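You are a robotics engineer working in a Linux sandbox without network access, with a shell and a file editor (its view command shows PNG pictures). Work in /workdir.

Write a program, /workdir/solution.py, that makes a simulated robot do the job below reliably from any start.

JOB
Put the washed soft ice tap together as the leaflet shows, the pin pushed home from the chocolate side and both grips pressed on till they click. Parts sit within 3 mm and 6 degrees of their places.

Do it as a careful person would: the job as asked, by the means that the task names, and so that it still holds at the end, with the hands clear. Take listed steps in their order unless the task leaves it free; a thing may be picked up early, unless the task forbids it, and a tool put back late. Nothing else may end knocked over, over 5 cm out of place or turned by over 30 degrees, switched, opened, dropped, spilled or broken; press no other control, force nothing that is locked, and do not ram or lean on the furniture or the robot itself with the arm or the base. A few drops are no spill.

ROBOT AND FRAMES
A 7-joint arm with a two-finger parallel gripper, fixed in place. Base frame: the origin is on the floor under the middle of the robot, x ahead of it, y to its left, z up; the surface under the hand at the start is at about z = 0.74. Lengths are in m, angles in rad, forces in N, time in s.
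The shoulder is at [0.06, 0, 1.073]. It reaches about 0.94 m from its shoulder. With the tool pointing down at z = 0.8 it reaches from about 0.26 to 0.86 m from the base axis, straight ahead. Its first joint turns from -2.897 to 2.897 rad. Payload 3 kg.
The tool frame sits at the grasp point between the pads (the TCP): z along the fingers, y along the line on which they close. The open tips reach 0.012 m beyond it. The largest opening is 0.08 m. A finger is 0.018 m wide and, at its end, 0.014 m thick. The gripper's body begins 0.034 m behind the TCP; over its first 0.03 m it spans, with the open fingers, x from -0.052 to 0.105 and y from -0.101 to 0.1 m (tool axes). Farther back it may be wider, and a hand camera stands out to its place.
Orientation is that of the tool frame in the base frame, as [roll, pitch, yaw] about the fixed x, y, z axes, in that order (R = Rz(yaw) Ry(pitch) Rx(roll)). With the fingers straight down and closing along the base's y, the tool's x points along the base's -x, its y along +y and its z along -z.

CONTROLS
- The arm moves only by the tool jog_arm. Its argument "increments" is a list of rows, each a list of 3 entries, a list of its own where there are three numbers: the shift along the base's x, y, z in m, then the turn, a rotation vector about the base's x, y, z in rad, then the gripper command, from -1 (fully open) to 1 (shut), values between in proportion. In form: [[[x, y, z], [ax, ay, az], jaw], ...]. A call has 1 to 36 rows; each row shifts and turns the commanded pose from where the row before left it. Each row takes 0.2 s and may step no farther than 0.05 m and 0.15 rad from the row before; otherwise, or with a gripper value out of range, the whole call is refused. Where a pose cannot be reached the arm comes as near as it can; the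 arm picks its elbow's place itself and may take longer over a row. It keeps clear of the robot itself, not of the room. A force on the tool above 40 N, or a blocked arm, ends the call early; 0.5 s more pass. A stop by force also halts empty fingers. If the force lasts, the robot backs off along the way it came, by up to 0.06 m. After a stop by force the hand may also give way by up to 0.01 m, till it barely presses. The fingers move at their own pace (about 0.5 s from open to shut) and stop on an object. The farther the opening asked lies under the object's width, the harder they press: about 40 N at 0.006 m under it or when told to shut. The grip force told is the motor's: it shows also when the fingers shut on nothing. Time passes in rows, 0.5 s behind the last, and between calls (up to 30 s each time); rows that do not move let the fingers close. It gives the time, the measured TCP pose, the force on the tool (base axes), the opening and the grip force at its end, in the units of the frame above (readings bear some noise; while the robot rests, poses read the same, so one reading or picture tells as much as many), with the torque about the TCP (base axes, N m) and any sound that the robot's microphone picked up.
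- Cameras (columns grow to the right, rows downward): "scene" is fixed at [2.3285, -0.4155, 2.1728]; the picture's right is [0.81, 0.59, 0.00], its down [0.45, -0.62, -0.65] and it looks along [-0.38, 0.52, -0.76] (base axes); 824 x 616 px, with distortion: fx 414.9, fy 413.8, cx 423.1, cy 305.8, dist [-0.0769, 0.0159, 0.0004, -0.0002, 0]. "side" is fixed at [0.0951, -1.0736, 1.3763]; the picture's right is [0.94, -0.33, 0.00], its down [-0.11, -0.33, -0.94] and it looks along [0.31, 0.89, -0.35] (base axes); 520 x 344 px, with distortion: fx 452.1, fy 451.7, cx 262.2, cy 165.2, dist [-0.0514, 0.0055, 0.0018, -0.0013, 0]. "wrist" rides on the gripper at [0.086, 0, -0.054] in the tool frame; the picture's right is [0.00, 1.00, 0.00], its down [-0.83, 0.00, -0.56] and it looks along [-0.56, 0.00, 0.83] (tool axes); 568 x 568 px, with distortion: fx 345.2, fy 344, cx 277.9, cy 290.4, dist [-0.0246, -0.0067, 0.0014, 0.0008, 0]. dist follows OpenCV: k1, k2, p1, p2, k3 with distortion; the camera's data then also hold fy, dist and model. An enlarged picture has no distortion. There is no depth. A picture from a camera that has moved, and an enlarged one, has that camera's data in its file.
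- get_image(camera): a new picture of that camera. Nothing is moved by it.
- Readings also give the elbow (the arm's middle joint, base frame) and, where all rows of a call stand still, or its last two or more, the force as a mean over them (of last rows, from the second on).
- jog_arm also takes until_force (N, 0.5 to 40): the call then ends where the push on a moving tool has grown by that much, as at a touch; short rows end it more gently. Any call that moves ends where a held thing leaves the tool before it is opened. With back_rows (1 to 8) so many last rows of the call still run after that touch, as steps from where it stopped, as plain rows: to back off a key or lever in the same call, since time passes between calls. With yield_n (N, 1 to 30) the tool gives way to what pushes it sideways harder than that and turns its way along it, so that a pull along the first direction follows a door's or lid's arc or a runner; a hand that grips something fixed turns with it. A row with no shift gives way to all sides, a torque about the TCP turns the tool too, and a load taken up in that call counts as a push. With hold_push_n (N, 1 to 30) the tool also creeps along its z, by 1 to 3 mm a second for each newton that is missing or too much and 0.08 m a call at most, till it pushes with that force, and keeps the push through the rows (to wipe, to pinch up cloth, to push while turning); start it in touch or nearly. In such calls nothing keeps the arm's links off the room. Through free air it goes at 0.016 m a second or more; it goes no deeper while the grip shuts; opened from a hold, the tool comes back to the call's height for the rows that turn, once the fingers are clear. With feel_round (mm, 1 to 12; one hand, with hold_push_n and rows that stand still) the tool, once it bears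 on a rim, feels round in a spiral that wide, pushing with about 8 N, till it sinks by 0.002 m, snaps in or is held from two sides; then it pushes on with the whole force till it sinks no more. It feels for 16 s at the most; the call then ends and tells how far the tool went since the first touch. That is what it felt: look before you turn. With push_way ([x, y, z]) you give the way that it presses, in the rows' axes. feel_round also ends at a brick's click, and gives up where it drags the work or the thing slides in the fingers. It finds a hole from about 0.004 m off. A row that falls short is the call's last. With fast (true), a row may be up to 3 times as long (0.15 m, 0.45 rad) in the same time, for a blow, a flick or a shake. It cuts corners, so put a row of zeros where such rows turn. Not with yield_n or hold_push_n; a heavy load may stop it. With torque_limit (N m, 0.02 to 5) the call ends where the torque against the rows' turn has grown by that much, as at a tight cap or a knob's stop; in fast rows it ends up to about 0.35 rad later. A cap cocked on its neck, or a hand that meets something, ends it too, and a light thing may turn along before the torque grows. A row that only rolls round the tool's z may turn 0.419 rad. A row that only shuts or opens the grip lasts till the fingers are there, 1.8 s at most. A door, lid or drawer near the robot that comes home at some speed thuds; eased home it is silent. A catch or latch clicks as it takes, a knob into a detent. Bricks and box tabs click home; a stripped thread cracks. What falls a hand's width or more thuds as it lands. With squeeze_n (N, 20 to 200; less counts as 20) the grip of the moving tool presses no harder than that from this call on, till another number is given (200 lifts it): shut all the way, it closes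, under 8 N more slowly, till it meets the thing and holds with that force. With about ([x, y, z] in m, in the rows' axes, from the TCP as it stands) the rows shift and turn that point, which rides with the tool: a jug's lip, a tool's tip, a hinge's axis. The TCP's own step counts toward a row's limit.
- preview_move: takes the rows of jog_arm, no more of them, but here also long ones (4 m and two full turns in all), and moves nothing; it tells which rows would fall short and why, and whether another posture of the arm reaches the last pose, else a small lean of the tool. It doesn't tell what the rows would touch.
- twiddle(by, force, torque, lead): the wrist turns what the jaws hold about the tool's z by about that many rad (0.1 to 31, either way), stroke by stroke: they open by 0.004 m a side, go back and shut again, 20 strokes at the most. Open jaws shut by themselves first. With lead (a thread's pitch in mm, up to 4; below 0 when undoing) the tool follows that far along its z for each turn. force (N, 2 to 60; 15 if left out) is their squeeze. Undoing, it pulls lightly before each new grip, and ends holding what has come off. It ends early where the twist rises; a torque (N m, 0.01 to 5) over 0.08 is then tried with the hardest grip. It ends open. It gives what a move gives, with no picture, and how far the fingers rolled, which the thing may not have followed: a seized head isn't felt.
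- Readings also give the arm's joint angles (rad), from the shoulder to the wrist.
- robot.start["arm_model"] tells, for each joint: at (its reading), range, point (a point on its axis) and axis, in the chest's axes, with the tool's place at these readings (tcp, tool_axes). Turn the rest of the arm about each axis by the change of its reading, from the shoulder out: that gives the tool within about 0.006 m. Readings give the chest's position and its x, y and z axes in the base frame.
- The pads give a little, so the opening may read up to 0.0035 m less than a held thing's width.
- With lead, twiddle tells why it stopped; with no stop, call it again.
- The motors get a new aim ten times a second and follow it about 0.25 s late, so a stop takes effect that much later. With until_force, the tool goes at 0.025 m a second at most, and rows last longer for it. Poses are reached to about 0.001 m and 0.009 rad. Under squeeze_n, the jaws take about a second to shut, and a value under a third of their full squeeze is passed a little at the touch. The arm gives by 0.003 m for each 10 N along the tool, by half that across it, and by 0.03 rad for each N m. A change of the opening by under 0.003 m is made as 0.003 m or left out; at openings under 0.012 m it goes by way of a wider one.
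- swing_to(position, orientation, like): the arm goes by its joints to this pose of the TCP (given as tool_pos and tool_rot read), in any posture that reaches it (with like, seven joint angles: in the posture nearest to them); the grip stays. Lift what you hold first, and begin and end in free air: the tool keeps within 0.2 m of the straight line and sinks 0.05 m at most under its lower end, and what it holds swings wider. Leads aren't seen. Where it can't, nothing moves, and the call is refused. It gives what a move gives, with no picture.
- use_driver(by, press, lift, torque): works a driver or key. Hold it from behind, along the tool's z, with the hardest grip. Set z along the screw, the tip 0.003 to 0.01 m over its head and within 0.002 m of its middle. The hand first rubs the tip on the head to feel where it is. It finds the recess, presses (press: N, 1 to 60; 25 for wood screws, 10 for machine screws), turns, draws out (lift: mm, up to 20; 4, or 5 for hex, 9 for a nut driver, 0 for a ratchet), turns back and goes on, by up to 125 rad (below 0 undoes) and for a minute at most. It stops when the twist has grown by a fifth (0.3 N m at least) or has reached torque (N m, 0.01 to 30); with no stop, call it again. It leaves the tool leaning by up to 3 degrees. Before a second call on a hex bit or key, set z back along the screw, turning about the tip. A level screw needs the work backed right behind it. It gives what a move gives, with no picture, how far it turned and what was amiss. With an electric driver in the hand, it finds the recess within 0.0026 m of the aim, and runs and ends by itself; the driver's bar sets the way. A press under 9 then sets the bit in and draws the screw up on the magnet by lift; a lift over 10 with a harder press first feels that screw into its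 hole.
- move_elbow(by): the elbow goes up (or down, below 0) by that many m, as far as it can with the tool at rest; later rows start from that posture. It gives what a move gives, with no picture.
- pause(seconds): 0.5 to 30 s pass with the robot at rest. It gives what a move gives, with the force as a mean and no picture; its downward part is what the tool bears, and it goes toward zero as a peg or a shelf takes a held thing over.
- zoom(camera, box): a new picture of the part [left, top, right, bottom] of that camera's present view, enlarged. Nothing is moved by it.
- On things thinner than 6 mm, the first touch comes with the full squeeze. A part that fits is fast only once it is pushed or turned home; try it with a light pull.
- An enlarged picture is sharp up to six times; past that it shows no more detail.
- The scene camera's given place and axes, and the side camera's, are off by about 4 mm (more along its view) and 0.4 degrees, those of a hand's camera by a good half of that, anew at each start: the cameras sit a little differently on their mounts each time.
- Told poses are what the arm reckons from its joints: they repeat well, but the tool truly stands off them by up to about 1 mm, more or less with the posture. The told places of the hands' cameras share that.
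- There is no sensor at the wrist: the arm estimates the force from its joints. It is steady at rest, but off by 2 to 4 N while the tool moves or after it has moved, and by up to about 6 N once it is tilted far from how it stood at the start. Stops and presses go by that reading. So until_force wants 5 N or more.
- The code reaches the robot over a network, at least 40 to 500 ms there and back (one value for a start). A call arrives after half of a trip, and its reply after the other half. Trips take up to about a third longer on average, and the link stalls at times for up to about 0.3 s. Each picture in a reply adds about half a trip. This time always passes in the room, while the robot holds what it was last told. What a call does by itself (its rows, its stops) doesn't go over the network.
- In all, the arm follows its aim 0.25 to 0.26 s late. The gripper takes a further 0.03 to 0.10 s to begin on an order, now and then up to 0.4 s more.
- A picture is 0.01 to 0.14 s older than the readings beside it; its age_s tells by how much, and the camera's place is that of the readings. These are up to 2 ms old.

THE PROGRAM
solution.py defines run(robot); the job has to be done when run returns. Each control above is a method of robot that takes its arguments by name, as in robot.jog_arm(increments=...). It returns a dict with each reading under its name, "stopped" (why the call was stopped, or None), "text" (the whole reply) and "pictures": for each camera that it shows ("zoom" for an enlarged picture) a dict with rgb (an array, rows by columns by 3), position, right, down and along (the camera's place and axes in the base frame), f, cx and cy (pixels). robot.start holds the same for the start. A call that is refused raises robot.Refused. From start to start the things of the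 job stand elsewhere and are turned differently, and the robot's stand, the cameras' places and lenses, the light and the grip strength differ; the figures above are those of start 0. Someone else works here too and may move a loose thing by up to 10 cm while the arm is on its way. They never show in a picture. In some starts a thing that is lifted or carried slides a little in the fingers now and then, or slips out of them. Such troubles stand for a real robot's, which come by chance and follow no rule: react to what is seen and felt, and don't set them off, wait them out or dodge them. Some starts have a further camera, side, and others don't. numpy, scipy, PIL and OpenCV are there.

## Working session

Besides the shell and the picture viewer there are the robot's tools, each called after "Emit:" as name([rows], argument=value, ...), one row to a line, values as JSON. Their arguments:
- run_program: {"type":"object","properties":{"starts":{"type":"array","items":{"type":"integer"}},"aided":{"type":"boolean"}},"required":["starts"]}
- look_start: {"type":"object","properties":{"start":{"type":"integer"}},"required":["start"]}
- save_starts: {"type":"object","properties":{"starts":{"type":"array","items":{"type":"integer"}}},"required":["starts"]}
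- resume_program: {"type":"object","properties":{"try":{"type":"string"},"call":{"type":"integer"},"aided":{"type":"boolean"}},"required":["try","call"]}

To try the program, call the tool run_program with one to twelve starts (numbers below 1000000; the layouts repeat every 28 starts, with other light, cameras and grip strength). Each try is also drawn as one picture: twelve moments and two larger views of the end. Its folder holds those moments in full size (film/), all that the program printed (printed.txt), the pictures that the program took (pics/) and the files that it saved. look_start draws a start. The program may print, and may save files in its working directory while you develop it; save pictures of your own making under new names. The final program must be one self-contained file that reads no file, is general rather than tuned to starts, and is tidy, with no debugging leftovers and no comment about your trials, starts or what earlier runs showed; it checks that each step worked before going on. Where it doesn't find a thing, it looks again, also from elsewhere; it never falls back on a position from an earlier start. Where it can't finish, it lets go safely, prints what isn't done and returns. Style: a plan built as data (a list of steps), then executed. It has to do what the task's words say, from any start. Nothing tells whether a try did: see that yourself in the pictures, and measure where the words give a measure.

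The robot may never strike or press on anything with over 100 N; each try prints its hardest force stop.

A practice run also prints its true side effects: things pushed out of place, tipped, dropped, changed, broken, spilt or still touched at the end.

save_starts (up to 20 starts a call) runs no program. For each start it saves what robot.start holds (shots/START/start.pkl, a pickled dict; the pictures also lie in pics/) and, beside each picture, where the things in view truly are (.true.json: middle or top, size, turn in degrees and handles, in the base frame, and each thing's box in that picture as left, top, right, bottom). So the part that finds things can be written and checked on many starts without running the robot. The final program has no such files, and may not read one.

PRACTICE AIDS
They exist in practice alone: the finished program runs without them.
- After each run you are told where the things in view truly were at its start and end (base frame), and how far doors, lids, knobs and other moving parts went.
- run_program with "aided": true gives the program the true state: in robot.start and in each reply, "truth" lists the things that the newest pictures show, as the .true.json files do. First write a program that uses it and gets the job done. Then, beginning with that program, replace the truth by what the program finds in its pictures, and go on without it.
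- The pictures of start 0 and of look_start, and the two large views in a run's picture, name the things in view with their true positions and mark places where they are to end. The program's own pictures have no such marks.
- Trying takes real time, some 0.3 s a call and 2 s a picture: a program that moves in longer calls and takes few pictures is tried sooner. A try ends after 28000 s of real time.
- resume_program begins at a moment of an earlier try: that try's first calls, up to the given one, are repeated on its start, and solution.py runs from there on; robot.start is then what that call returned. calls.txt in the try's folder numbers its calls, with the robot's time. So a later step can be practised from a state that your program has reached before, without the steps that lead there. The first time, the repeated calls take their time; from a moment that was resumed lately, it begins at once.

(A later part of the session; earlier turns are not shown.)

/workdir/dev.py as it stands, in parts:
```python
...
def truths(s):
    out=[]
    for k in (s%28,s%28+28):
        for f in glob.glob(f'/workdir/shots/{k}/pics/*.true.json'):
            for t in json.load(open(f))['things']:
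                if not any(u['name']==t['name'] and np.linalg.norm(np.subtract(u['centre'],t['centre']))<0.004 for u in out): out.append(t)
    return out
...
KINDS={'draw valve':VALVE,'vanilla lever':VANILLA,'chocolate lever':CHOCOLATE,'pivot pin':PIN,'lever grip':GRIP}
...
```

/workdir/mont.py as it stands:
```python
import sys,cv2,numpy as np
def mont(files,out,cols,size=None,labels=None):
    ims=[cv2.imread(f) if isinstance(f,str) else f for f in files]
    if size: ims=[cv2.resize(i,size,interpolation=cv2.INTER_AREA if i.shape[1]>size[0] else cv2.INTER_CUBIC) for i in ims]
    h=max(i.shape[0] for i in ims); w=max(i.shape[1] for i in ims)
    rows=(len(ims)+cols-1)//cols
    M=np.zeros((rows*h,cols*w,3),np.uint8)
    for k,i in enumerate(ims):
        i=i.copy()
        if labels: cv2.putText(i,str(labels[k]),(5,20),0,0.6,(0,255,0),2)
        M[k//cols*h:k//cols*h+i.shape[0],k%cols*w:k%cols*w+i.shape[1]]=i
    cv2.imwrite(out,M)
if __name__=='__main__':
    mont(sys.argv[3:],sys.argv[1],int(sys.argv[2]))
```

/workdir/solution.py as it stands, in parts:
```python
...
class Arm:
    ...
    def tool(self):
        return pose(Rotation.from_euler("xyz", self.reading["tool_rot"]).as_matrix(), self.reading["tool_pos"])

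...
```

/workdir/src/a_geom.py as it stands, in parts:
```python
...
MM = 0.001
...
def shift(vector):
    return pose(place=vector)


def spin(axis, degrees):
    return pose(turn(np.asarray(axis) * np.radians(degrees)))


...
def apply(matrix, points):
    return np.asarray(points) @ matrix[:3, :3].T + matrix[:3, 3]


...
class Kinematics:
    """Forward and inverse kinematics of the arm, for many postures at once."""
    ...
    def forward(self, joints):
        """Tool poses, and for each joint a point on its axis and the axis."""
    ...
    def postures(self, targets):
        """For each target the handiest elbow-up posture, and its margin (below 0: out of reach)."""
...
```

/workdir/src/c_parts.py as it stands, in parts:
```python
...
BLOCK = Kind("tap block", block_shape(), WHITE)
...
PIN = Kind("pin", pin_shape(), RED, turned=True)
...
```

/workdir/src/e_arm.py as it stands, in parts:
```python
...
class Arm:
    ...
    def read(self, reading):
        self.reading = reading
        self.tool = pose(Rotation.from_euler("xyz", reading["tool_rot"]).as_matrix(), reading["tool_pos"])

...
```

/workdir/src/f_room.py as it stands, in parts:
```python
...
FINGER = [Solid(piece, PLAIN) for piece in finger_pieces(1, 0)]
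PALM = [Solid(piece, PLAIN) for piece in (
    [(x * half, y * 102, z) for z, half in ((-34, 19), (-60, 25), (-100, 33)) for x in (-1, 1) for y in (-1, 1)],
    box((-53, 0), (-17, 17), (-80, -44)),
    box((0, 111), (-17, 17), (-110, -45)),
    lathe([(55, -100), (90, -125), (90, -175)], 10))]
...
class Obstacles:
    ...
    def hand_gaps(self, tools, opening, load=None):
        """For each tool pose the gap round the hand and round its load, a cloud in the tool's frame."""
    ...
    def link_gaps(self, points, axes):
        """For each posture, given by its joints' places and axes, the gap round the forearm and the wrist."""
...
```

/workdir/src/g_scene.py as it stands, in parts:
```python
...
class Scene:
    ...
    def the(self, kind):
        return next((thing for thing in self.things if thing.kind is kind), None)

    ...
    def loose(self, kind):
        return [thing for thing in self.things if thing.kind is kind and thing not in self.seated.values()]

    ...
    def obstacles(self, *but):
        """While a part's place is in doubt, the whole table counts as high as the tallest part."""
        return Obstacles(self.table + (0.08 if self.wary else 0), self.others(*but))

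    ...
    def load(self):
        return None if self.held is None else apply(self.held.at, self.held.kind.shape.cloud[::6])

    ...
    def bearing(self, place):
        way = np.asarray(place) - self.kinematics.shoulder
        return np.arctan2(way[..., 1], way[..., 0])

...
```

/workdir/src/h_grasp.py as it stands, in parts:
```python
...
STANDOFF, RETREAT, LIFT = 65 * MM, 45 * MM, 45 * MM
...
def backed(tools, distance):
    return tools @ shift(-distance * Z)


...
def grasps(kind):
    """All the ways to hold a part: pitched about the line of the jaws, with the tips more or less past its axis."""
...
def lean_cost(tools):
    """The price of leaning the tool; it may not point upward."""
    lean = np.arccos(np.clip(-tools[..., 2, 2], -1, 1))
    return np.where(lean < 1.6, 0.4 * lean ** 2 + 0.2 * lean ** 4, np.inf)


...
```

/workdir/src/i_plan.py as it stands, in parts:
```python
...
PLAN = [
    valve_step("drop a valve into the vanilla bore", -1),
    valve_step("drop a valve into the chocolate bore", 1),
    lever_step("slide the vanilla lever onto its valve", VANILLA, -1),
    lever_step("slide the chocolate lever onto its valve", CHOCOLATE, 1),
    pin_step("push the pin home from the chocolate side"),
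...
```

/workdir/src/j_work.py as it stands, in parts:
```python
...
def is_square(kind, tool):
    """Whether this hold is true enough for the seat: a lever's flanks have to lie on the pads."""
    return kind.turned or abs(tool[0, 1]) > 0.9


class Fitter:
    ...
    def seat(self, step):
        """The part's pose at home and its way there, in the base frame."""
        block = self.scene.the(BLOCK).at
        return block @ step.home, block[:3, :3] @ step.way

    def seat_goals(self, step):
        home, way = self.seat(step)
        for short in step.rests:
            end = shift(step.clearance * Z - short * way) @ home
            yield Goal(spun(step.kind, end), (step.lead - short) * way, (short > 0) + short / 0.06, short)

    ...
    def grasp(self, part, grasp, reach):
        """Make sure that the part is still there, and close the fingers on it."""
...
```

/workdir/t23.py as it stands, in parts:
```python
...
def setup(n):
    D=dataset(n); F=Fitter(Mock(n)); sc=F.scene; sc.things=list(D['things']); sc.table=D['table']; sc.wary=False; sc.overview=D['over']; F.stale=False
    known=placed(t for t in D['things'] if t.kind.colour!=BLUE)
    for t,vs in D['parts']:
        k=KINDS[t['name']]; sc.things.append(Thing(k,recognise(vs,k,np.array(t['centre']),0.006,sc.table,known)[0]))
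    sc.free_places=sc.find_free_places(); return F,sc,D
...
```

View /workdir/start0/pics/000_side.png

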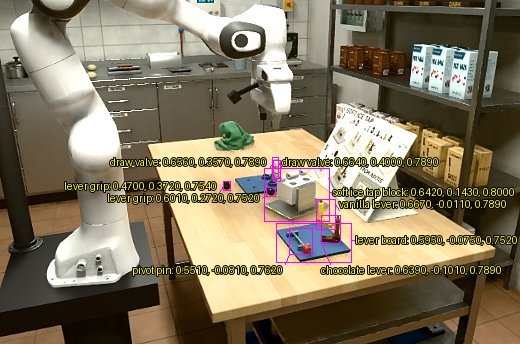

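```bash
cd /workdir && cat dev.py t23.py t24.py; ls runs | tail -5; ls runs/019_start0; df -h /workdir | tail -1
```

```text
import glob,json,pickle,time,sys,os
for _f in sorted(glob.glob('/workdir/src/[a-y]_*.py')): exec(compile(open(_f).read(),_f,'exec'))
from mont import mont
np.set_printoptions(precision=2,suppress=True,linewidth=200)
def loadpic(f):
    d=json.load(open(f[:-4]+'.json')); d['rgb']=cv2.imread(f)[:,:,::-1].copy(); return d
def overlay(view,things,scale=1,flip=True,col=(0,255,0)):
    im=cv2.resize(view.rgb[:,:,::-1],None,fx=scale,fy=scale,interpolation=cv2.INTER_CUBIC).copy()
    for shape,at in things:
        p,w,o,c=shape.lines(at,view.eye,view.blockers)
        for u in (view.project(p)+0.5)*scale-0.5:
            if abs(u).max()<5000: cv2.circle(im,(int(round(u[0]*16)),int(round(u[1]*16))),14,col,-1,cv2.LINE_AA,4)
    return im[::-1,::-1].copy() if flip else im
def tpose(c,yaw,mid): return shift(c)@spin(Z,yaw)@shift(-np.array(mid))

PAL=np.array([(255,255,255),(150,150,150),(0,230,255),(20,70,150),(255,0,255),(0,0,255),(200,100,0),(60,110,60),(0,0,0),(0,0,0)],np.uint8)
def classim(v,flip=True):
    c=v.colours.copy(); c[STEEL]*=0.8; c[RED]*=1.1; c[PLAIN]=0.5; c[PAPER]=0; im=PAL[c.argmax(0)]
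    return im[::-1,::-1].copy() if flip else im
def M(o): return pose(Rotation.from_euler('xyz',o['tool_rot']).as_matrix(),o['tool_pos'])
def truths(s):
    out=[]
    for k in (s%28,s%28+28):
        for f in glob.glob(f'/workdir/shots/{k}/pics/*.true.json'):
            for t in json.load(open(f))['things']:
                if not any(u['name']==t['name'] and np.linalg.norm(np.subtract(u['centre'],t['centre']))<0.004 for u in out): out.append(t)
    return out
def dataset(s):
    d=sorted(glob.glob(f'/workdir/runs/*_start{s}/data.pkl'))[-1]; D=pickle.load(open(d,'rb')); d=os.path.dirname(d)
    for e,f in zip(D['log'],sorted(glob.glob(f"{d}/pics/*.png"))[-len(D['log']):]):
        v=View(loadpic(f),D['tint']); v.pose=v.told@D['corr']; v.blockers=[(fingers_shape(round(e['width'],3)),e['tool'])]; v.tool=e['tool']; e['view']=v
    K={k.name:k for k in FIXTURES}; D['things']=[Thing(K[n],at) for n,at in D['things']]
    D['over']=[e['view'] for e in D['log'] if e['tag']=='over']; D['block']=[e['view'] for e in D['log'] if e['tag']=='block']
    P=[e for e in D['log'] if isinstance(e['tag'],dict)]
    D['parts']=[(P[k]['tag'],[P[k]['view'],P[k+1]['view']]) for k in range(0,len(P),2)]
    return D
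KINDS={'draw valve':VALVE,'vanilla lever':VANILLA,'chocolate lever':CHOCOLATE,'pivot pin':PIN,'lever grip':GRIP}
class Mock:
    class Refused(Exception): pass
    def __init__(s,n):
        s.start=pickle.load(open(f'/workdir/shots/{n}/start.pkl','rb')); s.o=dict(s.start); s.K=Kinematics(s.start); s.log=[]
    def put(s,T,q):
        s.o=dict(s.o,tool_pos=T[:3,3].tolist(),tool_rot=Rotation.from_matrix(T[:3,:3]).as_euler('xyz').tolist(),stopped=None); s.o['joint angles']=list(q); return s.o
    def swing_to(s,position,orientation,like):
        s.log.append('swing'); return s.put(pose(Rotation.from_euler('xyz',orientation).as_matrix(),position),like)
from dev import *
def setup(n):
    D=dataset(n); F=Fitter(Mock(n)); sc=F.scene; sc.things=list(D['things']); sc.table=D['table']; sc.wary=False; sc.overview=D['over']; F.stale=False
    known=placed(t for t in D['things'] if t.kind.colour!=BLUE)
    for t,vs in D['parts']:
        k=KINDS[t['name']]; sc.things.append(Thing(k,recognise(vs,k,np.array(t['centre']),0.006,sc.table,known)[0]))
    sc.free_places=sc.find_free_places(); return F,sc,D
def gname(g): return f"{np.degrees(np.arctan2(g.tool[0,1],g.tool[1,1])):.0f}/{np.degrees(angle(g.tool[:3,2],-Z))*np.sign(g.tool[2,0]+1e-9):.0f}/{g.cost:.1f}"
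if __name__=='__main__':
  for n,kind,idx in [(0,GRIP,None),(9,GRIP,None),(17,GRIP,None),(1,VALVE,None),(6,VALVE,None),(2,VANILLA,None),(4,VANILLA,None),(13,CHOCOLATE,None)]:
    F,sc,D=setup(n); step=[s for s in PLAN if s.kind is kind][0]
    for p in sc.loose(kind):
        ob=sc.obstacles(p); ok={}
        for g in grasps(kind):
            r=reach_to_take(sc.kinematics,ob,p,g,np.inf)
            if r: ok.setdefault(gname(g).rsplit('/',1)[0],[]).append(g.cost+r.cost)
        print(n,kind.name,'tilt',round(np.degrees(angle(p.at[:3,2],Z))),'r',np.linalg.norm(p.middle[:2]-(0.06,0)).round(2),'z',round((p.middle[2]-sc.table)*1000),{k:round(float(min(v)),1) for k,v in ok.items()})
from t23 import *
ims=[]
for n,kind in [(1,VALVE),(6,VALVE),(2,VANILLA),(4,VANILLA),(13,CHOCOLATE),(8,VANILLA),(16,VANILLA),(9,GRIP)]:
    F,sc,D=setup(n)
    p=sorted(sc.loose(kind),key=lambda p:-np.linalg.norm(p.middle[:2]) if kind is VALVE else -angle(p.at[:3,2],Z))[0]
    S=1500; im=np.full((500,500,3),255,np.uint8)
    R=spin(Z,-np.degrees(sc.bearing(p.middle)))
    for t in sc.things:
        for so in t.kind.shape.solids:
            c=apply(R,apply(t.at,so.corners)-p.middle); px=np.c_[250-c[:,1]*S,250-c[:,0]*S].astype(np.int32)
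            cv2.polylines(im,[cv2.convexHull(px)],True,(0,0,255) if t is p else (0,0,0),1)
    cv2.putText(im,f'{n} r{np.linalg.norm(p.middle[:2]-(0.06,0)):.2f}',(5,490),0,0.8,(255,0,0),2); ims.append(im)
    v=[vs for t,vs in D['parts'] if np.linalg.norm(p.middle-t['centre'])<0.01][0][0]; ims.append(overlay(v,[(kind.shape,p.at)]))
mont(ims,'v/b.png',4,size=(400,400))
016_start0
017_start0
018_start0
019_start0
020_start0
calls.txt
film
film.png
log.txt
pics
printed.txt
solution.py
/dev/vda        252G  2.2G   79G   3% /
```

```bash
cd /workdir && cp -r src /tmp/src_bak3 && python3 - <<'E'
import re
p='src/j_work.py'; s=open(p).read()
s=s.replace("    return kind.turned or abs(tool[0, 1]) > 0.9\n","    return kind.turned or float(abs(tool[0, 1])) > 0.9\n")
open(p,'w').write(s)
E
(python3 t22.py 0 1 2 4 6 7 > /tmp/a.txt 2>&1 &  python3 t22.py 8 9 11 13 16 17 18 > /tmp/b.txt 2>&1; wait); cat /tmp/a.txt /tmp/b.txt
```

```text
0: | valve [0.0+0.0 l0 seat l0] 2s | valve [0.0+0.0 l0 seat l0] 1s | vanil [0.0+0.0 l0 seat l0] 3s | choco [0.0+0.0 l0 seat l0] 3s | pin [0.8+0.1 l15 seat l33] 5s | grip [0.3+0.1 l3 table l2 t88] [0.3+0.5 l27 seat l60] 26s | grip [0.6+0.1 l29 table l47 t103] TROUBLE no clear way for the arm FAILED 22s
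1: | valve [0.3+0.1 l1 table l0 t90] [0.3+0.7 l45 seat l45] 12s | valve [1.3+1.6 l18 askew table l15 t90] [0.3+0.7 l45 seat l45] 15s | vanil [0.0+0.0 l0 seat l0] 1s | choco [0.0+0.0 l0 seat l0] 2s | pin [0.3+0.1 l1 table l2 t92] [0.9+0.1 l2 table l2 t92] [0.9+0.1 l2 table l2 t92] [0.9+0.1 l2 table l2 t92] [0.9+0.1 l2 FAILED 72s | grip seat l90] 3s | grip [0.1+0.2 l30 seat l30] 20s
2: | valve [0.0+0.0 l0 seat l0] 1s | valve [1.0+0.2 l15 table l15 t90] [0.3+0.7 l45 seat l45] 13s | vanil [0.8+0.7 l45 askew table l28 t92] [0.6+0.3 l17 table l75 t0] [0.0+0.0 l0 seat l0] 13s | choco [0.0+0.0 l0 seat l0] 1s | pin [1.6+0.0 l15 seat l61] 18s | grip [0.0+0.0 l0 seat l0] 5s | grip [0.3+0.6 l42 seat l45] 4s
4: | valve [0.0+0.0 l0 seat l0] 2s | valve [0.0+0.0 l0 seat l0] 1s | vanil [1.1+0.2 l15 table l15 t92] [0.6+0.4 l17 table l75 t0] [0.0+0.0 l15 seat l15] 13s | choco [0.0+0.0 l0 seat l0] 2s | pin [0.8+0.1 l13 seat l33] 3s | grip [0.0+0.4 l15 seat l15] 11s | grip [0.3+0.1 l2 seat l90] 10s
6: | valve [0.3+0.5 l30 seat l60] 11s | valve [2.1+1.6 l19 table l15 t90] [0.1+0.4 l15 seat l75] 20s | vanil [0.0+0.0 l0 seat l0] 4s | choco [0.0+0.0 l0 seat l0] 2s | pin [0.8+0.2 l15 seat l33] 4s | grip [0.0+0.0 l0 seat l0] 2s | grip [0.3+0.1 l3 seat l90] 8s
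7: | valve [0.0+0.0 l0 seat l0] 1s | valve [0.3+0.5 l30 seat l60] 4s | vanil [0.0+0.0 l15 seat l15] 3s | choco [0.0+0.0 l0 seat l0] 3s | pin [0.8+0.2 l16 seat l33] 4s | grip [0.0+0.0 l0 seat l0] 19s | grip [1.9+0.2 l33 askew table l32 t88] [0.3+0.3 l27 seat l60] 56s
8: | valve [0.0+0.0 l0 seat l0] 2s | valve [0.3+0.8 l45 seat l45] 4s | vanil [1.1+0.3 l28 table l28 t92] [0.6+0.4 l17 table l75 t0] [0.0+0.1 l0 seat l0] 15s | choco [0.0+0.0 l0 seat l0] 5s | pin [0.8+0.2 l16 TROUBLE no clear way for the arm FAILED 8s | grip [0.0+0.0 l0 seat l0] 5s | grip [0.0+0.0 l0 seat l0] 3s
9: | valve [1.3+0.5 l18 seat l75] 11s | valve [0.5+0.1 l15 table l15 t90] [0.1+0.5 l15 seat l75] 15s | vanil [0.0+0.0 l0 seat l0] 5s | choco [0.0+0.0 l1 seat l0] 3s | pin [0.8+0.2 l15 seat l33] 4s | grip [0.0+0.0 l0 seat l0] 2s | grip [1.9+0.6 l29 seat l60] 7s
11: | valve [0.0+0.0 l0 seat l0] 1s | valve [0.3+0.7 l45 seat l45] 3s | vanil [0.2+0.9 l0 seat l0] 5s | choco [0.0+0.0 l0 seat l0] 4s | pin [0.4+0.5 l15 seat l42] 6s | grip [0.0+0.0 l0 seat l0] 8s | grip TROUBLE the grip can't be taken where it lies FAILED 16s
13: | valve [0.0+0.0 l0 seat l0] 1s | valve [0.0+0.0 l0 seat l0] 1s | vanil [0.8+0.1 l2 table l4 t94] [0.3+0.4 l19 table l75 t0] [0.0+0.2 l0 seat l0] 13s | choco [1.1+0.2 l37 table l28 t92] [0.8+0.6 l32 table l50 t10] [0.0+0.1 l0 seat l0] 10s | pin [0.8+0.2 l15 seat l33] 4s | grip [0.0+0.0 l0 seat l0] 2s | grip [0.3+0.3 l27 seat l60] 5s
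16: | valve [0.0+0.0 l0 seat l0] 1s | valve [0.0+0.0 l15 seat l15] 1s | vanil [0.8+0.4 l32 table l50 t10] [0.0+0.0 l0 seat l0] 5s | choco [0.0+0.0 l0 seat l0] 1s | pin [0.9+0.1 l3 table l2 t92] [1.7+0.2 l2 seat l40] [0.3+0.7 l60 seat l60] 28s | grip [0.0+0.0 l0 seat l0] 5s | grip [0.0+0.0 l0 seat l0] 2s
17: | valve [0.0+0.0 l0 seat l0] 1s | valve [0.3+0.6 l30 seat l60] 3s | vanil [0.0+0.0 l0 seat l0] 3s | choco [0.0+0.0 l0 seat l0] 3s | pin [0.8+0.2 l15 seat l33] 6s | grip [0.6+0.2 l30 table l47 t103] [0.3+0.6 l42 seat l45] 30s | grip [0.6+0.2 l30 table l47 t103] [0.3+0.6 l42 seat l45] 18s
18: | valve [0.3+0.9 l45 seat l45] 9s | valve [0.8+1.0 l30 table l30 t90] [0.1+0.4 l15 seat l75] 14s | vanil [0.0+0.1 l30 seat l30] 4s | choco [0.0+0.0 l0 table l0 t0] [0.3+1.4 l75 table l75 t0] [0.3+1.3 l75 table l75 t0] [0.3+1.3 l75 table l75 t0] [0.3+1.3 l75 FAILED 49s | pin table l17 t92] [0.3+0.1 l0 table l2 t92] [0.9+0.1 l2 table l2 t92] [0.9+0.1 l2 table l2 t92] [0.9+0.1 l2 table l2 t92] FAILED 122s | grip [0.0+0.1 l15 seat l15] 3s | grip [0.0+0.2 l15 seat l15] 3s
```

```bash
cd /workdir && cat > viz.py <<'E'
from t23 import *
def hand_solids(opening):
    out=[s.corners+Y*opening/2 for s in FINGER]; out+=[c*(1,-1,1) for c in out]; return out+[s.corners for s in PALM]
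def draw(sc,centre,tools=(),S=700,side=False,size=600,label='',mark=(),opening=0.03,postures=()):
    im=np.full((size,size,3),255,np.uint8); R=spin(Z,-np.degrees(sc.bearing(centre)))
    def px(p):
        c=apply(R,np.atleast_2d(p)-centre)
        return (np.c_[size/2+c[:,0]*S,size*0.7-c[:,2]*S] if side else np.c_[size/2-c[:,1]*S,size/2-c[:,0]*S]).astype(np.int32)
    for t in sc.things:
        for so in t.kind.shape.solids: cv2.polylines(im,[cv2.convexHull(px(apply(t.at,so.corners)))],True,(0,0,255) if t in mark else (0,0,0),1)
    for T in tools:
        for c in hand_solids(opening): cv2.polylines(im,[cv2.convexHull(px(apply(T,c)))],True,(255,0,0),1)
    for q in postures: cv2.polylines(im,[px(sc.kinematics.forward(q)[1][0])],False,(0,150,0),2)
    cv2.putText(im,label,(5,size-10),0,0.7,(255,0,0),2); return im
def seatall(F,n):
    sc=F.scene
    for step in PLAN[:n]:
        p=sc.loose(step.kind)[0]; p.at=F.seat(step)[0]; sc.seated[step]=p
E
cat > t25.py <<'E'
from viz import *
ims=[]
for n in (1,18,11,8):
    F,sc,D=setup(n); b=sc.the(BLOCK)
    ims.append(draw(sc,b.at[:3,3],label=f'{n} r{np.linalg.norm(b.at[:2,3]-(0.06,0)):.2f} yaw{np.degrees(np.arctan2(b.at[1,0],b.at[0,0])-sc.bearing(b.at[:3,3])):.0f}',S=800))
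mont(ims,'v/b.png',2,size=(600,600))
E
python3 t25.py
```

```text
(no output)
```

View /workdir/v/b.png

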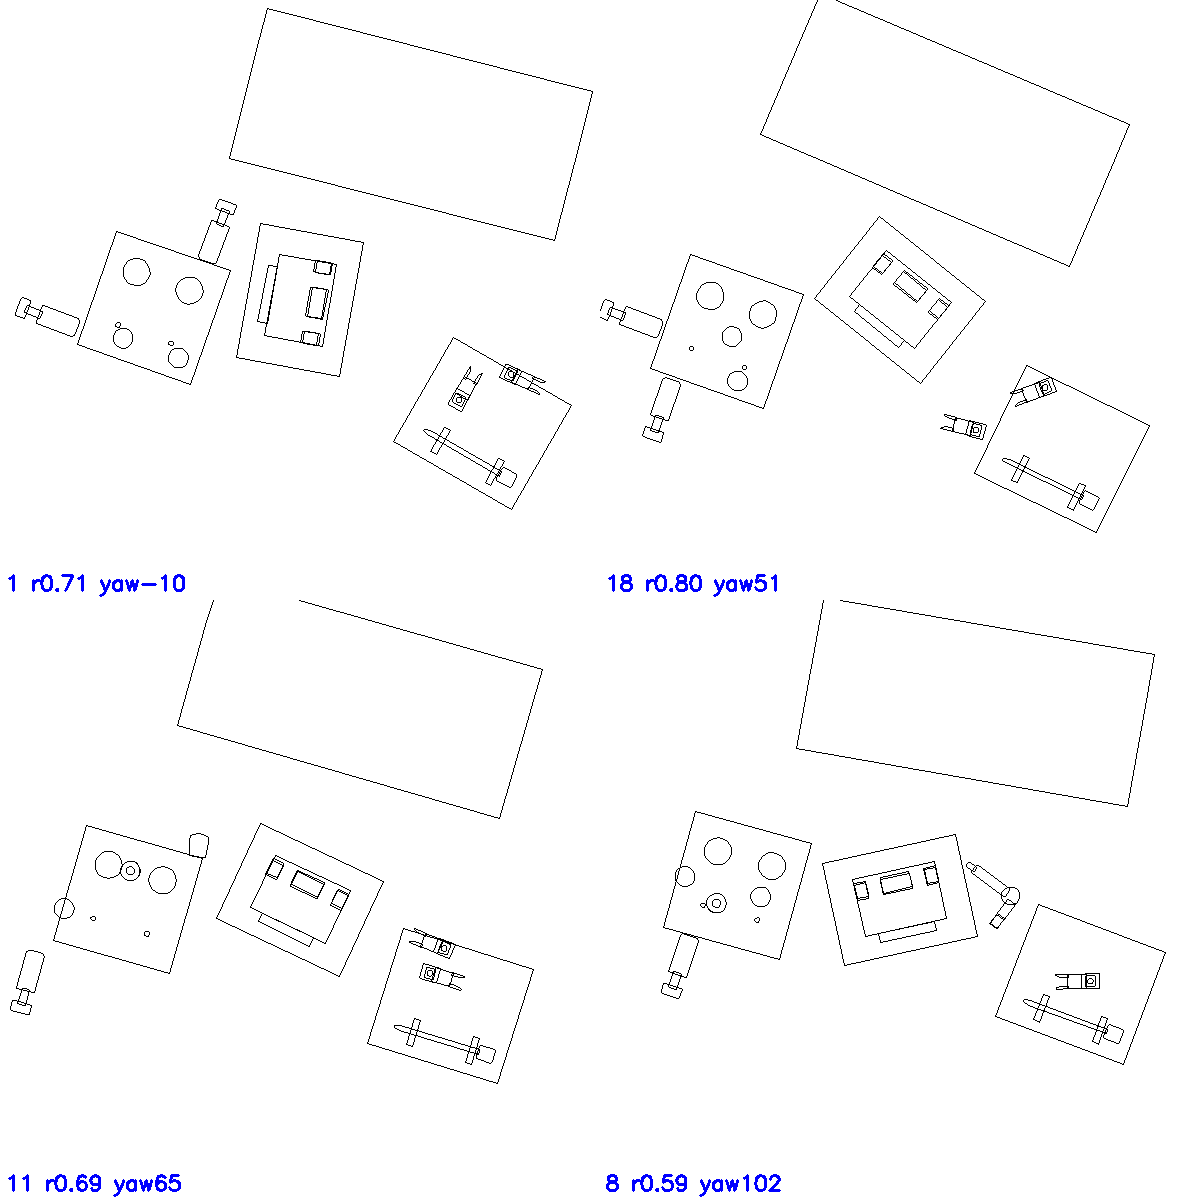

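```bash
cd /workdir && cat > t26.py <<'E'
from viz import *
from collections import Counter
def why(sc,ob,ends,run,grasp):
    K=sc.kinematics; tools,opening=ends@grasp.tool,grasp.width+8*MM
    stages=[(opening,tools),*((grasp.width,shift(-s*run)@tools) for s in (1,.6,.3)),(opening,backed(tools,RETREAT))]
    room=np.array([ob.hand_gaps(T,o) for o,T in stages]); ok=(room.min(0)>1.2*MM)&(lean_cost(tools)<99)
    out=[]
    for k in np.flatnonzero(ok):
        q,m=K.postures(stages[1][1][k][None]); q0,m0=K.postures(tools[k][None])
        lg=ob.link_gaps(*K.forward(np.r_[q,q0])[1:]).min()
        out.append((min(m[0],m0[0]),lg,room[:,k].min(),tools[k],q[0],m[0],m0[0]))
    return out
for n,k in ((1,4),(18,3),(18,4)):
    F,sc,D=setup(n); seatall(F,k); step=PLAN[k]; ob=sc.obstacles(sc.loose(step.kind)[0]); R=[]
    for goal in F.seat_goals(step):
        for g in grasps(step.kind):
            if abs(np.linalg.norm(g.tool[:3,3]-g.tool[:3,3]*(0,0,1)))>0.0031 and step.kind is PIN: continue
            if not is_square(step.kind,g.tool): continue
            R+=[(*r,g,goal.short) for r in why(sc,ob,goal.ends,goal.run,g)]
    R.sort(key=lambda r:-r[0]); print(n,step.words,len(R))
    for r in R[:8]: print('  m%.2f/%.2f link%.0f room%.1f'%(r[5],r[6],r[1]*1000,r[2]*1000),'z',(sc.the(BLOCK).at[:3,:3].T@r[3][:3,2]).round(2),'p',(r[7].tool[:3,3]*1000).round(),'short',r[8],r[4].round(1))
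E
time python3 t26.py
```

```text
1 push the pin home from the chocolate side 41
  m0.38/0.69 link2 room3.9 z [ 0.26  0.91 -0.33] p [ 2.  0. 59.] short 0.075 [ 0.9  1.3  0.   0.9  1.3  1.2 -0.6]
  m0.28/0.62 link1 room2.5 z [ 0.26  0.95 -0.17] p [ 2.  0. 59.] short 0.075 [ 0.8  1.3  0.   0.8  1.5  1.3 -0.6]
  m0.11/0.12 link-14 room2.7 z [ 0.26  0.74 -0.62] p [-2.  0. 59.] short 0.075 [ 0.7  1.2  0.5  1.   0.6  0.8 -3.5]
  m-0.02/0.69 link2 room2.9 z [ 0.26  0.91 -0.33] p [ 2.  0. 39.] short 0.055 [ 0.9  1.5  0.1  0.5  1.3  1.3 -0.4]
  m-0.02/0.61 link4 room2.8 z [ 0.26  0.91 -0.33] p [ 2.  0. 39.] short 0.075 [ 0.9  1.5  0.1  0.5  1.3  1.3 -0.4]
  m-1.00/0.62 link-21 room2.5 z [ 0.    0.5  -0.87] p [ 2.  0. 18.] short 0.03 [0. 0. 0. 0. 0. 0. 0.]
  m-1.00/0.31 link-21 room2.2 z [ 0.   -0.5  -0.87] p [ 2.  0. 18.] short 0.03 [0. 0. 0. 0. 0. 0. 0.]
  m-1.00/0.06 link-14 room2.5 z [ 0.   -0.64 -0.77] p [ 2.  0. 18.] short 0.03 [0. 0. 0. 0. 0. 0. 0.]
18 slide the chocolate lever onto its valve 66
  m0.39/0.78 link-3 room3.2 z [-0.   -0.71 -0.71] p [ 0.  8. 56.] short 0.0 [ 1.1  1.1 -0.   0.9 -0.8  0.6 -1.9]
  m-1.00/0.64 link17 room5.9 z [-0.   -0.5  -0.87] p [ 0.  1. 50.] short 0.0 [0. 0. 0. 0. 0. 0. 0.]
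  m-1.00/0.65 link19 room6.4 z [-0.   -0.5  -0.87] p [ 0.  2. 52.] short 0.0 [0. 0. 0. 0. 0. 0. 0.]
  m-1.00/0.65 link21 room7.0 z [-0.   -0.5  -0.87] p [ 0.  3. 54.] short 0.0 [0. 0. 0. 0. 0. 0. 0.]
  m-1.00/0.66 link24 room8.7 z [-0.   -0.5  -0.87] p [ 0.  5. 56.] short 0.0 [0. 0. 0. 0. 0. 0. 0.]
  m-1.00/0.67 link26 room10.3 z [-0.   -0.5  -0.87] p [ 0.  6. 58.] short 0.0 [0. 0. 0. 0. 0. 0. 0.]
  m-1.00/0.28 link16 room13.2 z [-0.   -0.26 -0.97] p [ 0.  1. 50.] short 0.0 [0. 0. 0. 0. 0. 0. 0.]
  m-1.00/0.29 link18 room15.7 z [-0.   -0.26 -0.97] p [ 0.  1. 52.] short 0.0 [0. 0. 0. 0. 0. 0. 0.]
18 push the pin home from the chocolate side 1271
  m-1.00/-1.00 link40 room2.0 z [-0.87 -0.09 -0.49] p [ -1.   0. -14.] short 0.0 [0. 0. 0. 0. 0. 0. 0.]
  m-1.00/-1.00 link40 room2.3 z [-0.87 -0.17 -0.47] p [ -1.   0. -14.] short 0.0 [0. 0. 0. 0. 0. 0. 0.]
  m-1.00/-1.00 link40 room1.4 z [-0.87 -0.5  -0.  ] p [ -2.   0. -16.] short 0.0 [0. 0. 0. 0. 0. 0. 0.]
  m-1.00/-1.00 link40 room2.5 z [-0.87 -0.09 -0.49] p [ -2.   0. -16.] short 0.0 [0. 0. 0. 0. 0. 0. 0.]
  m-1.00/-1.00 link40 room2.3 z [-0.87 -0.17 -0.47] p [ -2.   0. -16.] short 0.0 [0. 0. 0. 0. 0. 0. 0.]
  m-1.00/-1.00 link40 room1.4 z [-0.87 -0.25 -0.43] p [ -2.   0. -16.] short 0.0 [0. 0. 0. 0. 0. 0. 0.]
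  m-1.00/-1.00 link40 room1.4 z [-0.87 -0.38 -0.32] p [ -2.   0. -16.] short 0.0 [0. 0. 0. 0. 0. 0. 0.]
  m-1.00/-1.00 link40 room1.4 z [-0.87 -0.43 -0.25] p [ -2.   0. -16.] short 0.0 [0. 0. 0. 0. 0. 0. 0.]
real	1m29.068s
user	1m32.139s
sys	0m0.676s
```

```bash
cd /workdir && cat > t27.py <<'E'
from dev import *
for s in range(28):
    T=truths(s); st=pickle.load(open(f'shots/{s}/start.pkl','rb')); sh=Kinematics(st).shoulder
    b=[t for t in T if 'block' in t['name']]
    if s==0: print([ (t['name'],list(t)) for t in T][:2], {t['name'] for t in T})
    if not b: print(s,'none'); continue
    b=b[0]; d=np.array(b['centre'])-sh; be=np.degrees(np.arctan2(d[1],d[0]))
    yaw=b.get('turn',b.get('turn_deg',b.get('yaw_deg')))
    far=max((np.linalg.norm((np.array(t['centre'])-sh)[:2]),t['name']) for t in T if t['name'] in KINDS)
    print(s,'sh',sh.round(2),'r%.2f bearing%.0f'%(np.linalg.norm(d[:2]),be),'yaw',None if yaw is None else round((yaw-be+180)%360-180),'far %.2f %s'%far)
E
python3 t27.py
```

```text
[('soft ice tap block', ['name', 'centre', 'size', 'yaw', 'tilt', 'foot_top_z', 'box']), ('draw valve', ['name', 'centre', 'size', 'yaw', 'tilt', 'foot_top_z', 'box'])] {'pivot pin', 'draw valve', 'lever grip', 'soft ice tap block', 'lever board', 'vanilla lever', 'chocolate lever'}
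0 sh [0.06 0.   1.07] r0.60 bearing14 yaw None far 0.72 draw valve
1 sh [0.06 0.   1.07] r0.71 bearing65 yaw None far 0.80 draw valve
2 sh [ 0.06 -0.    1.07] r0.73 bearing59 yaw None far 0.83 draw valve
3 sh [0.06 0.   1.07] r0.54 bearing17 yaw None far 0.67 draw valve
4 sh [ 0.06 -0.    1.07] r0.60 bearing16 yaw None far 0.76 lever grip
5 sh [0.06 0.   1.07] r0.72 bearing58 yaw None far 0.73 draw valve
6 sh [0.06 0.   1.07] r0.70 bearing62 yaw None far 0.87 draw valve
7 sh [0.06 0.   1.07] r0.75 bearing58 yaw None far 0.86 lever grip
8 sh [ 0.06 -0.    1.07] r0.60 bearing16 yaw None far 0.68 lever grip
9 sh [0.06 0.   1.07] r0.62 bearing13 yaw None far 0.80 draw valve
10 sh [ 0.06 -0.    1.07] r0.64 bearing8 yaw None far 0.67 lever grip
11 sh [0.06 0.   1.07] r0.69 bearing62 yaw None far 0.77 lever grip
12 sh [0.06 0.   1.07] r0.78 bearing59 yaw None far 0.83 draw valve
13 sh [ 0.06 -0.    1.07] r0.57 bearing28 yaw None far 0.71 draw valve
14 sh [ 0.06 -0.    1.07] r0.71 bearing25 yaw None far 0.78 draw valve
15 sh [0.06 0.   1.07] r0.79 bearing54 yaw None far 0.87 draw valve
16 sh [ 0.06 -0.    1.07] r0.72 bearing27 yaw None far 0.82 draw valve
17 sh [0.06 0.   1.07] r0.67 bearing61 yaw None far 0.80 lever grip
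18 sh [ 0.06 -0.    1.07] r0.80 bearing64 yaw None far 0.85 draw valve
19 sh [ 0.06 -0.    1.07] r0.63 bearing20 yaw None far 0.78 lever grip
20 sh [ 0.06 -0.    1.07] r0.64 bearing58 yaw None far 0.78 lever grip
21 sh [0.06 0.   1.07] r0.57 bearing9 yaw None far 0.70 lever grip
22 sh [0.06 0.   1.07] r0.58 bearing19 yaw None far 0.79 draw valve
23 sh [0.06 0.   1.07] r0.69 bearing59 yaw None far 0.82 lever grip
24 sh [0.06 0.   1.07] r0.70 bearing71 yaw None far 0.83 draw valve
25 sh [0.06 0.   1.07] r0.67 bearing67 yaw None far 0.84 lever grip
26 sh [0.06 0.   1.07] r0.62 bearing14 yaw None far 0.76 draw valve
27 sh [0.06 0.   1.07] r0.65 bearing30 yaw None far 0.85 draw valve
```

```bash
cd /workdir && sed -i "s/yaw=b.get.*/yaw=b['yaw']/" t27.py && python3 t27.py | cut -d']' -f2 | tail -28; python3 - <<'E'
import json,glob
for f in glob.glob('/workdir/shots/18/pics/*.true.json')[:1]: print(open(f).read()[:1500])
E
```

```text
 r0.60 bearing14 yaw -175 far 0.72 draw valve
 r0.71 bearing65 yaw -11 far 0.80 draw valve
 r0.73 bearing59 yaw -32 far 0.83 draw valve
 r0.54 bearing17 yaw 45 far 0.67 draw valve
 r0.60 bearing16 yaw -92 far 0.76 lever grip
 r0.72 bearing58 yaw 151 far 0.73 draw valve
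 r0.70 bearing62 yaw -170 far 0.87 draw valve
 r0.75 bearing58 yaw 153 far 0.86 lever grip
 r0.60 bearing16 yaw 103 far 0.68 lever grip
 r0.62 bearing13 yaw 166 far 0.80 draw valve
 r0.64 bearing8 yaw 108 far 0.67 lever grip
 r0.69 bearing62 yaw 65 far 0.77 lever grip
 r0.78 bearing59 yaw 126 far 0.83 draw valve
 r0.57 bearing28 yaw 151 far 0.71 draw valve
 r0.71 bearing25 yaw -75 far 0.78 draw valve
 r0.79 bearing54 yaw 65 far 0.87 draw valve
 r0.72 bearing27 yaw -37 far 0.82 draw valve
 r0.67 bearing61 yaw 132 far 0.80 lever grip
 r0.80 bearing64 yaw 52 far 0.85 draw valve
 r0.63 bearing20 yaw 174 far 0.78 lever grip
 r0.64 bearing58 yaw -178 far 0.78 lever grip
 r0.57 bearing9 yaw -25 far 0.70 lever grip
 r0.58 bearing19 yaw -82 far 0.79 draw valve
 r0.69 bearing59 yaw 95 far 0.82 lever grip
 r0.70 bearing71 yaw 114 far 0.83 draw valve
 r0.67 bearing67 yaw 134 far 0.84 lever grip
 r0.62 bearing14 yaw 44 far 0.76 draw valve
 r0.65 bearing30 yaw -98 far 0.85 draw valve
{"time_s": 0.0, "things": [{"name": "soft ice tap block", "centre": [0.409, 0.722, 0.8], "size": [0.17, 0.13, 0.119], "yaw": 116.0, "tilt": 0, "foot_top_z": [0.74, 0.859], "box": [530, 82, 581, 209]}, {"name": "draw valve", "centre": [0.097, 0.847, 0.752], "size": [0.024, 0.024, 0.078], "yaw": -135.0, "tilt": 90, "foot_top_z": [0.738, 0.766]}, {"name": "vanilla lever", "centre": [0.509, 0.546, 0.789], "size": [0.018, 0.054, 0.078], "yaw": 84.0, "tilt": 0, "foot_top_z": [0.75, 0.828], "box": [429, 189, 467, 253]}, {"name": "draw valve", "centre": [0.082, 0.728, 0.752], "size": [0.024, 0.024, 0.078], "yaw": -45.0, "tilt": 90, "foot_top_z": [0.738, 0.766]}, {"name": "chocolate lever", "centre": [0.412, 0.545, 0.779], "size": [0.018, 0.054, 0.078], "yaw": 49.0, "tilt": 0, "foot_top_z": [0.74, 0.818], "box": [436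, 100, 489, 159]}, {"name": "pivot pin", "centre": [0.479, 0.436, 0.762], "size": [0.129, 0.018, 0.018], "yaw": -52.0, "tilt": 11, "foot_top_z": [0.751, 0.773], "box": [311, 154, 410, 227]}, {"name": "lever grip", "centre": [0.183, 0.719, 0.764], "size": [0.025, 0.025, 0.028], "yaw": -70.0, "tilt": 0, "foot_top_z": [0.75, 0.778]}, {"name": "lever grip", "centre": [0.201, 0.772, 0.764], "size": [0.025, 0.025, 0.028], "yaw": 94.0, "tilt": 0, "foot_top_z": [0.75, 0.778]}, {"name": "lever board", "centre": [0.511, 0.468, 0.752], "size": [0.17, 0.15, 0.024], "yaw": -52.0, "tilt": 0, "foot_top_z": [0.74, 0.764], "box": [290, 114, 465, 284]}]}
```

```bash
cd /workdir
python3 -m cProfile -o /tmp/p.out t22.py 7 | cut -c1-400; python3 -c "
import pstats; pstats.Stats('/tmp/p.out').sort_stats('cumtime').print_stats(22)" | cut -c1-150 | tail -26
```

```text
7: | valve [0.0+0.0 l0 seat l0] 1s | valve [0.3+0.5 l30 seat l60] 4s | vanil [0.0+0.0 l15 seat l15] 3s | choco [0.0+0.0 l0 seat l0] 3s | pin [0.8+0.2 l16 seat l33] 5s | grip [0.0+0.0 l0 seat l0] 24s | grip [1.9+0.2 l33 askew table l32 t88] [0.3+0.3 l27 seat l60] 68s

   ncalls  tottime  percall  cumtime  percall filename:lineno(function)
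    416/1    0.006    0.000  111.455  111.455 {built-in method builtins.exec}
        1    0.001    0.001  111.455  111.455 t22.py:1(<module>)
       23    0.001    0.000  107.546    4.676 /workdir/src/j_work.py:52(advance)
        8    0.007    0.001   92.427   11.553 /workdir/src/j_work.py:113(pick)
       91    0.191    0.002   84.127    0.924 /workdir/src/h_grasp.py:139(plan_move)
     2645    0.207    0.000   80.860    0.031 /workdir/src/h_grasp.py:105(reach_to_take)
     4697    0.279    0.000   80.020    0.017 /workdir/src/h_grasp.py:73(best_reach)
     1814    0.340    0.000   53.703    0.030 /workdir/src/a_geom.py:151(postures)
     5516    6.479    0.001   53.502    0.010 /workdir/src/a_geom.py:131(solve)
    14122   11.938    0.001   43.974    0.003 /workdir/src/f_room.py:46(hand_gaps)
   173941   19.336    0.000   24.660    0.000 /workdir/src/a_geom.py:110(forward)
  2563635   23.912    0.000   23.912    0.000 {method 'reduce' of 'numpy.ufunc' objects}
       16    0.001    0.000   20.301    1.269 /workdir/src/g_scene.py:91(travel)
       16    0.013    0.001   20.250    1.266 /workdir/src/f_room.py:67(find_route)
      341    0.029    0.000   19.923    0.058 /workdir/src/f_room.py:73(passable)
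      355    0.004    0.000   19.803    0.056 /workdir/src/f_room.py:69(gaps)
        8    0.001    0.000   15.119    1.890 /workdir/src/j_work.py:182(put)
    14122    3.417    0.000   15.048    0.001 /workdir/src/f_room.py:36(point_gaps)
   168139    2.637    0.000   10.519    0.000 /workdir/src/a_geom.py:27(turn_vector)
   496703    3.422    0.000   10.290    0.000 /workdir/src/b_model.py:55(distance)
```

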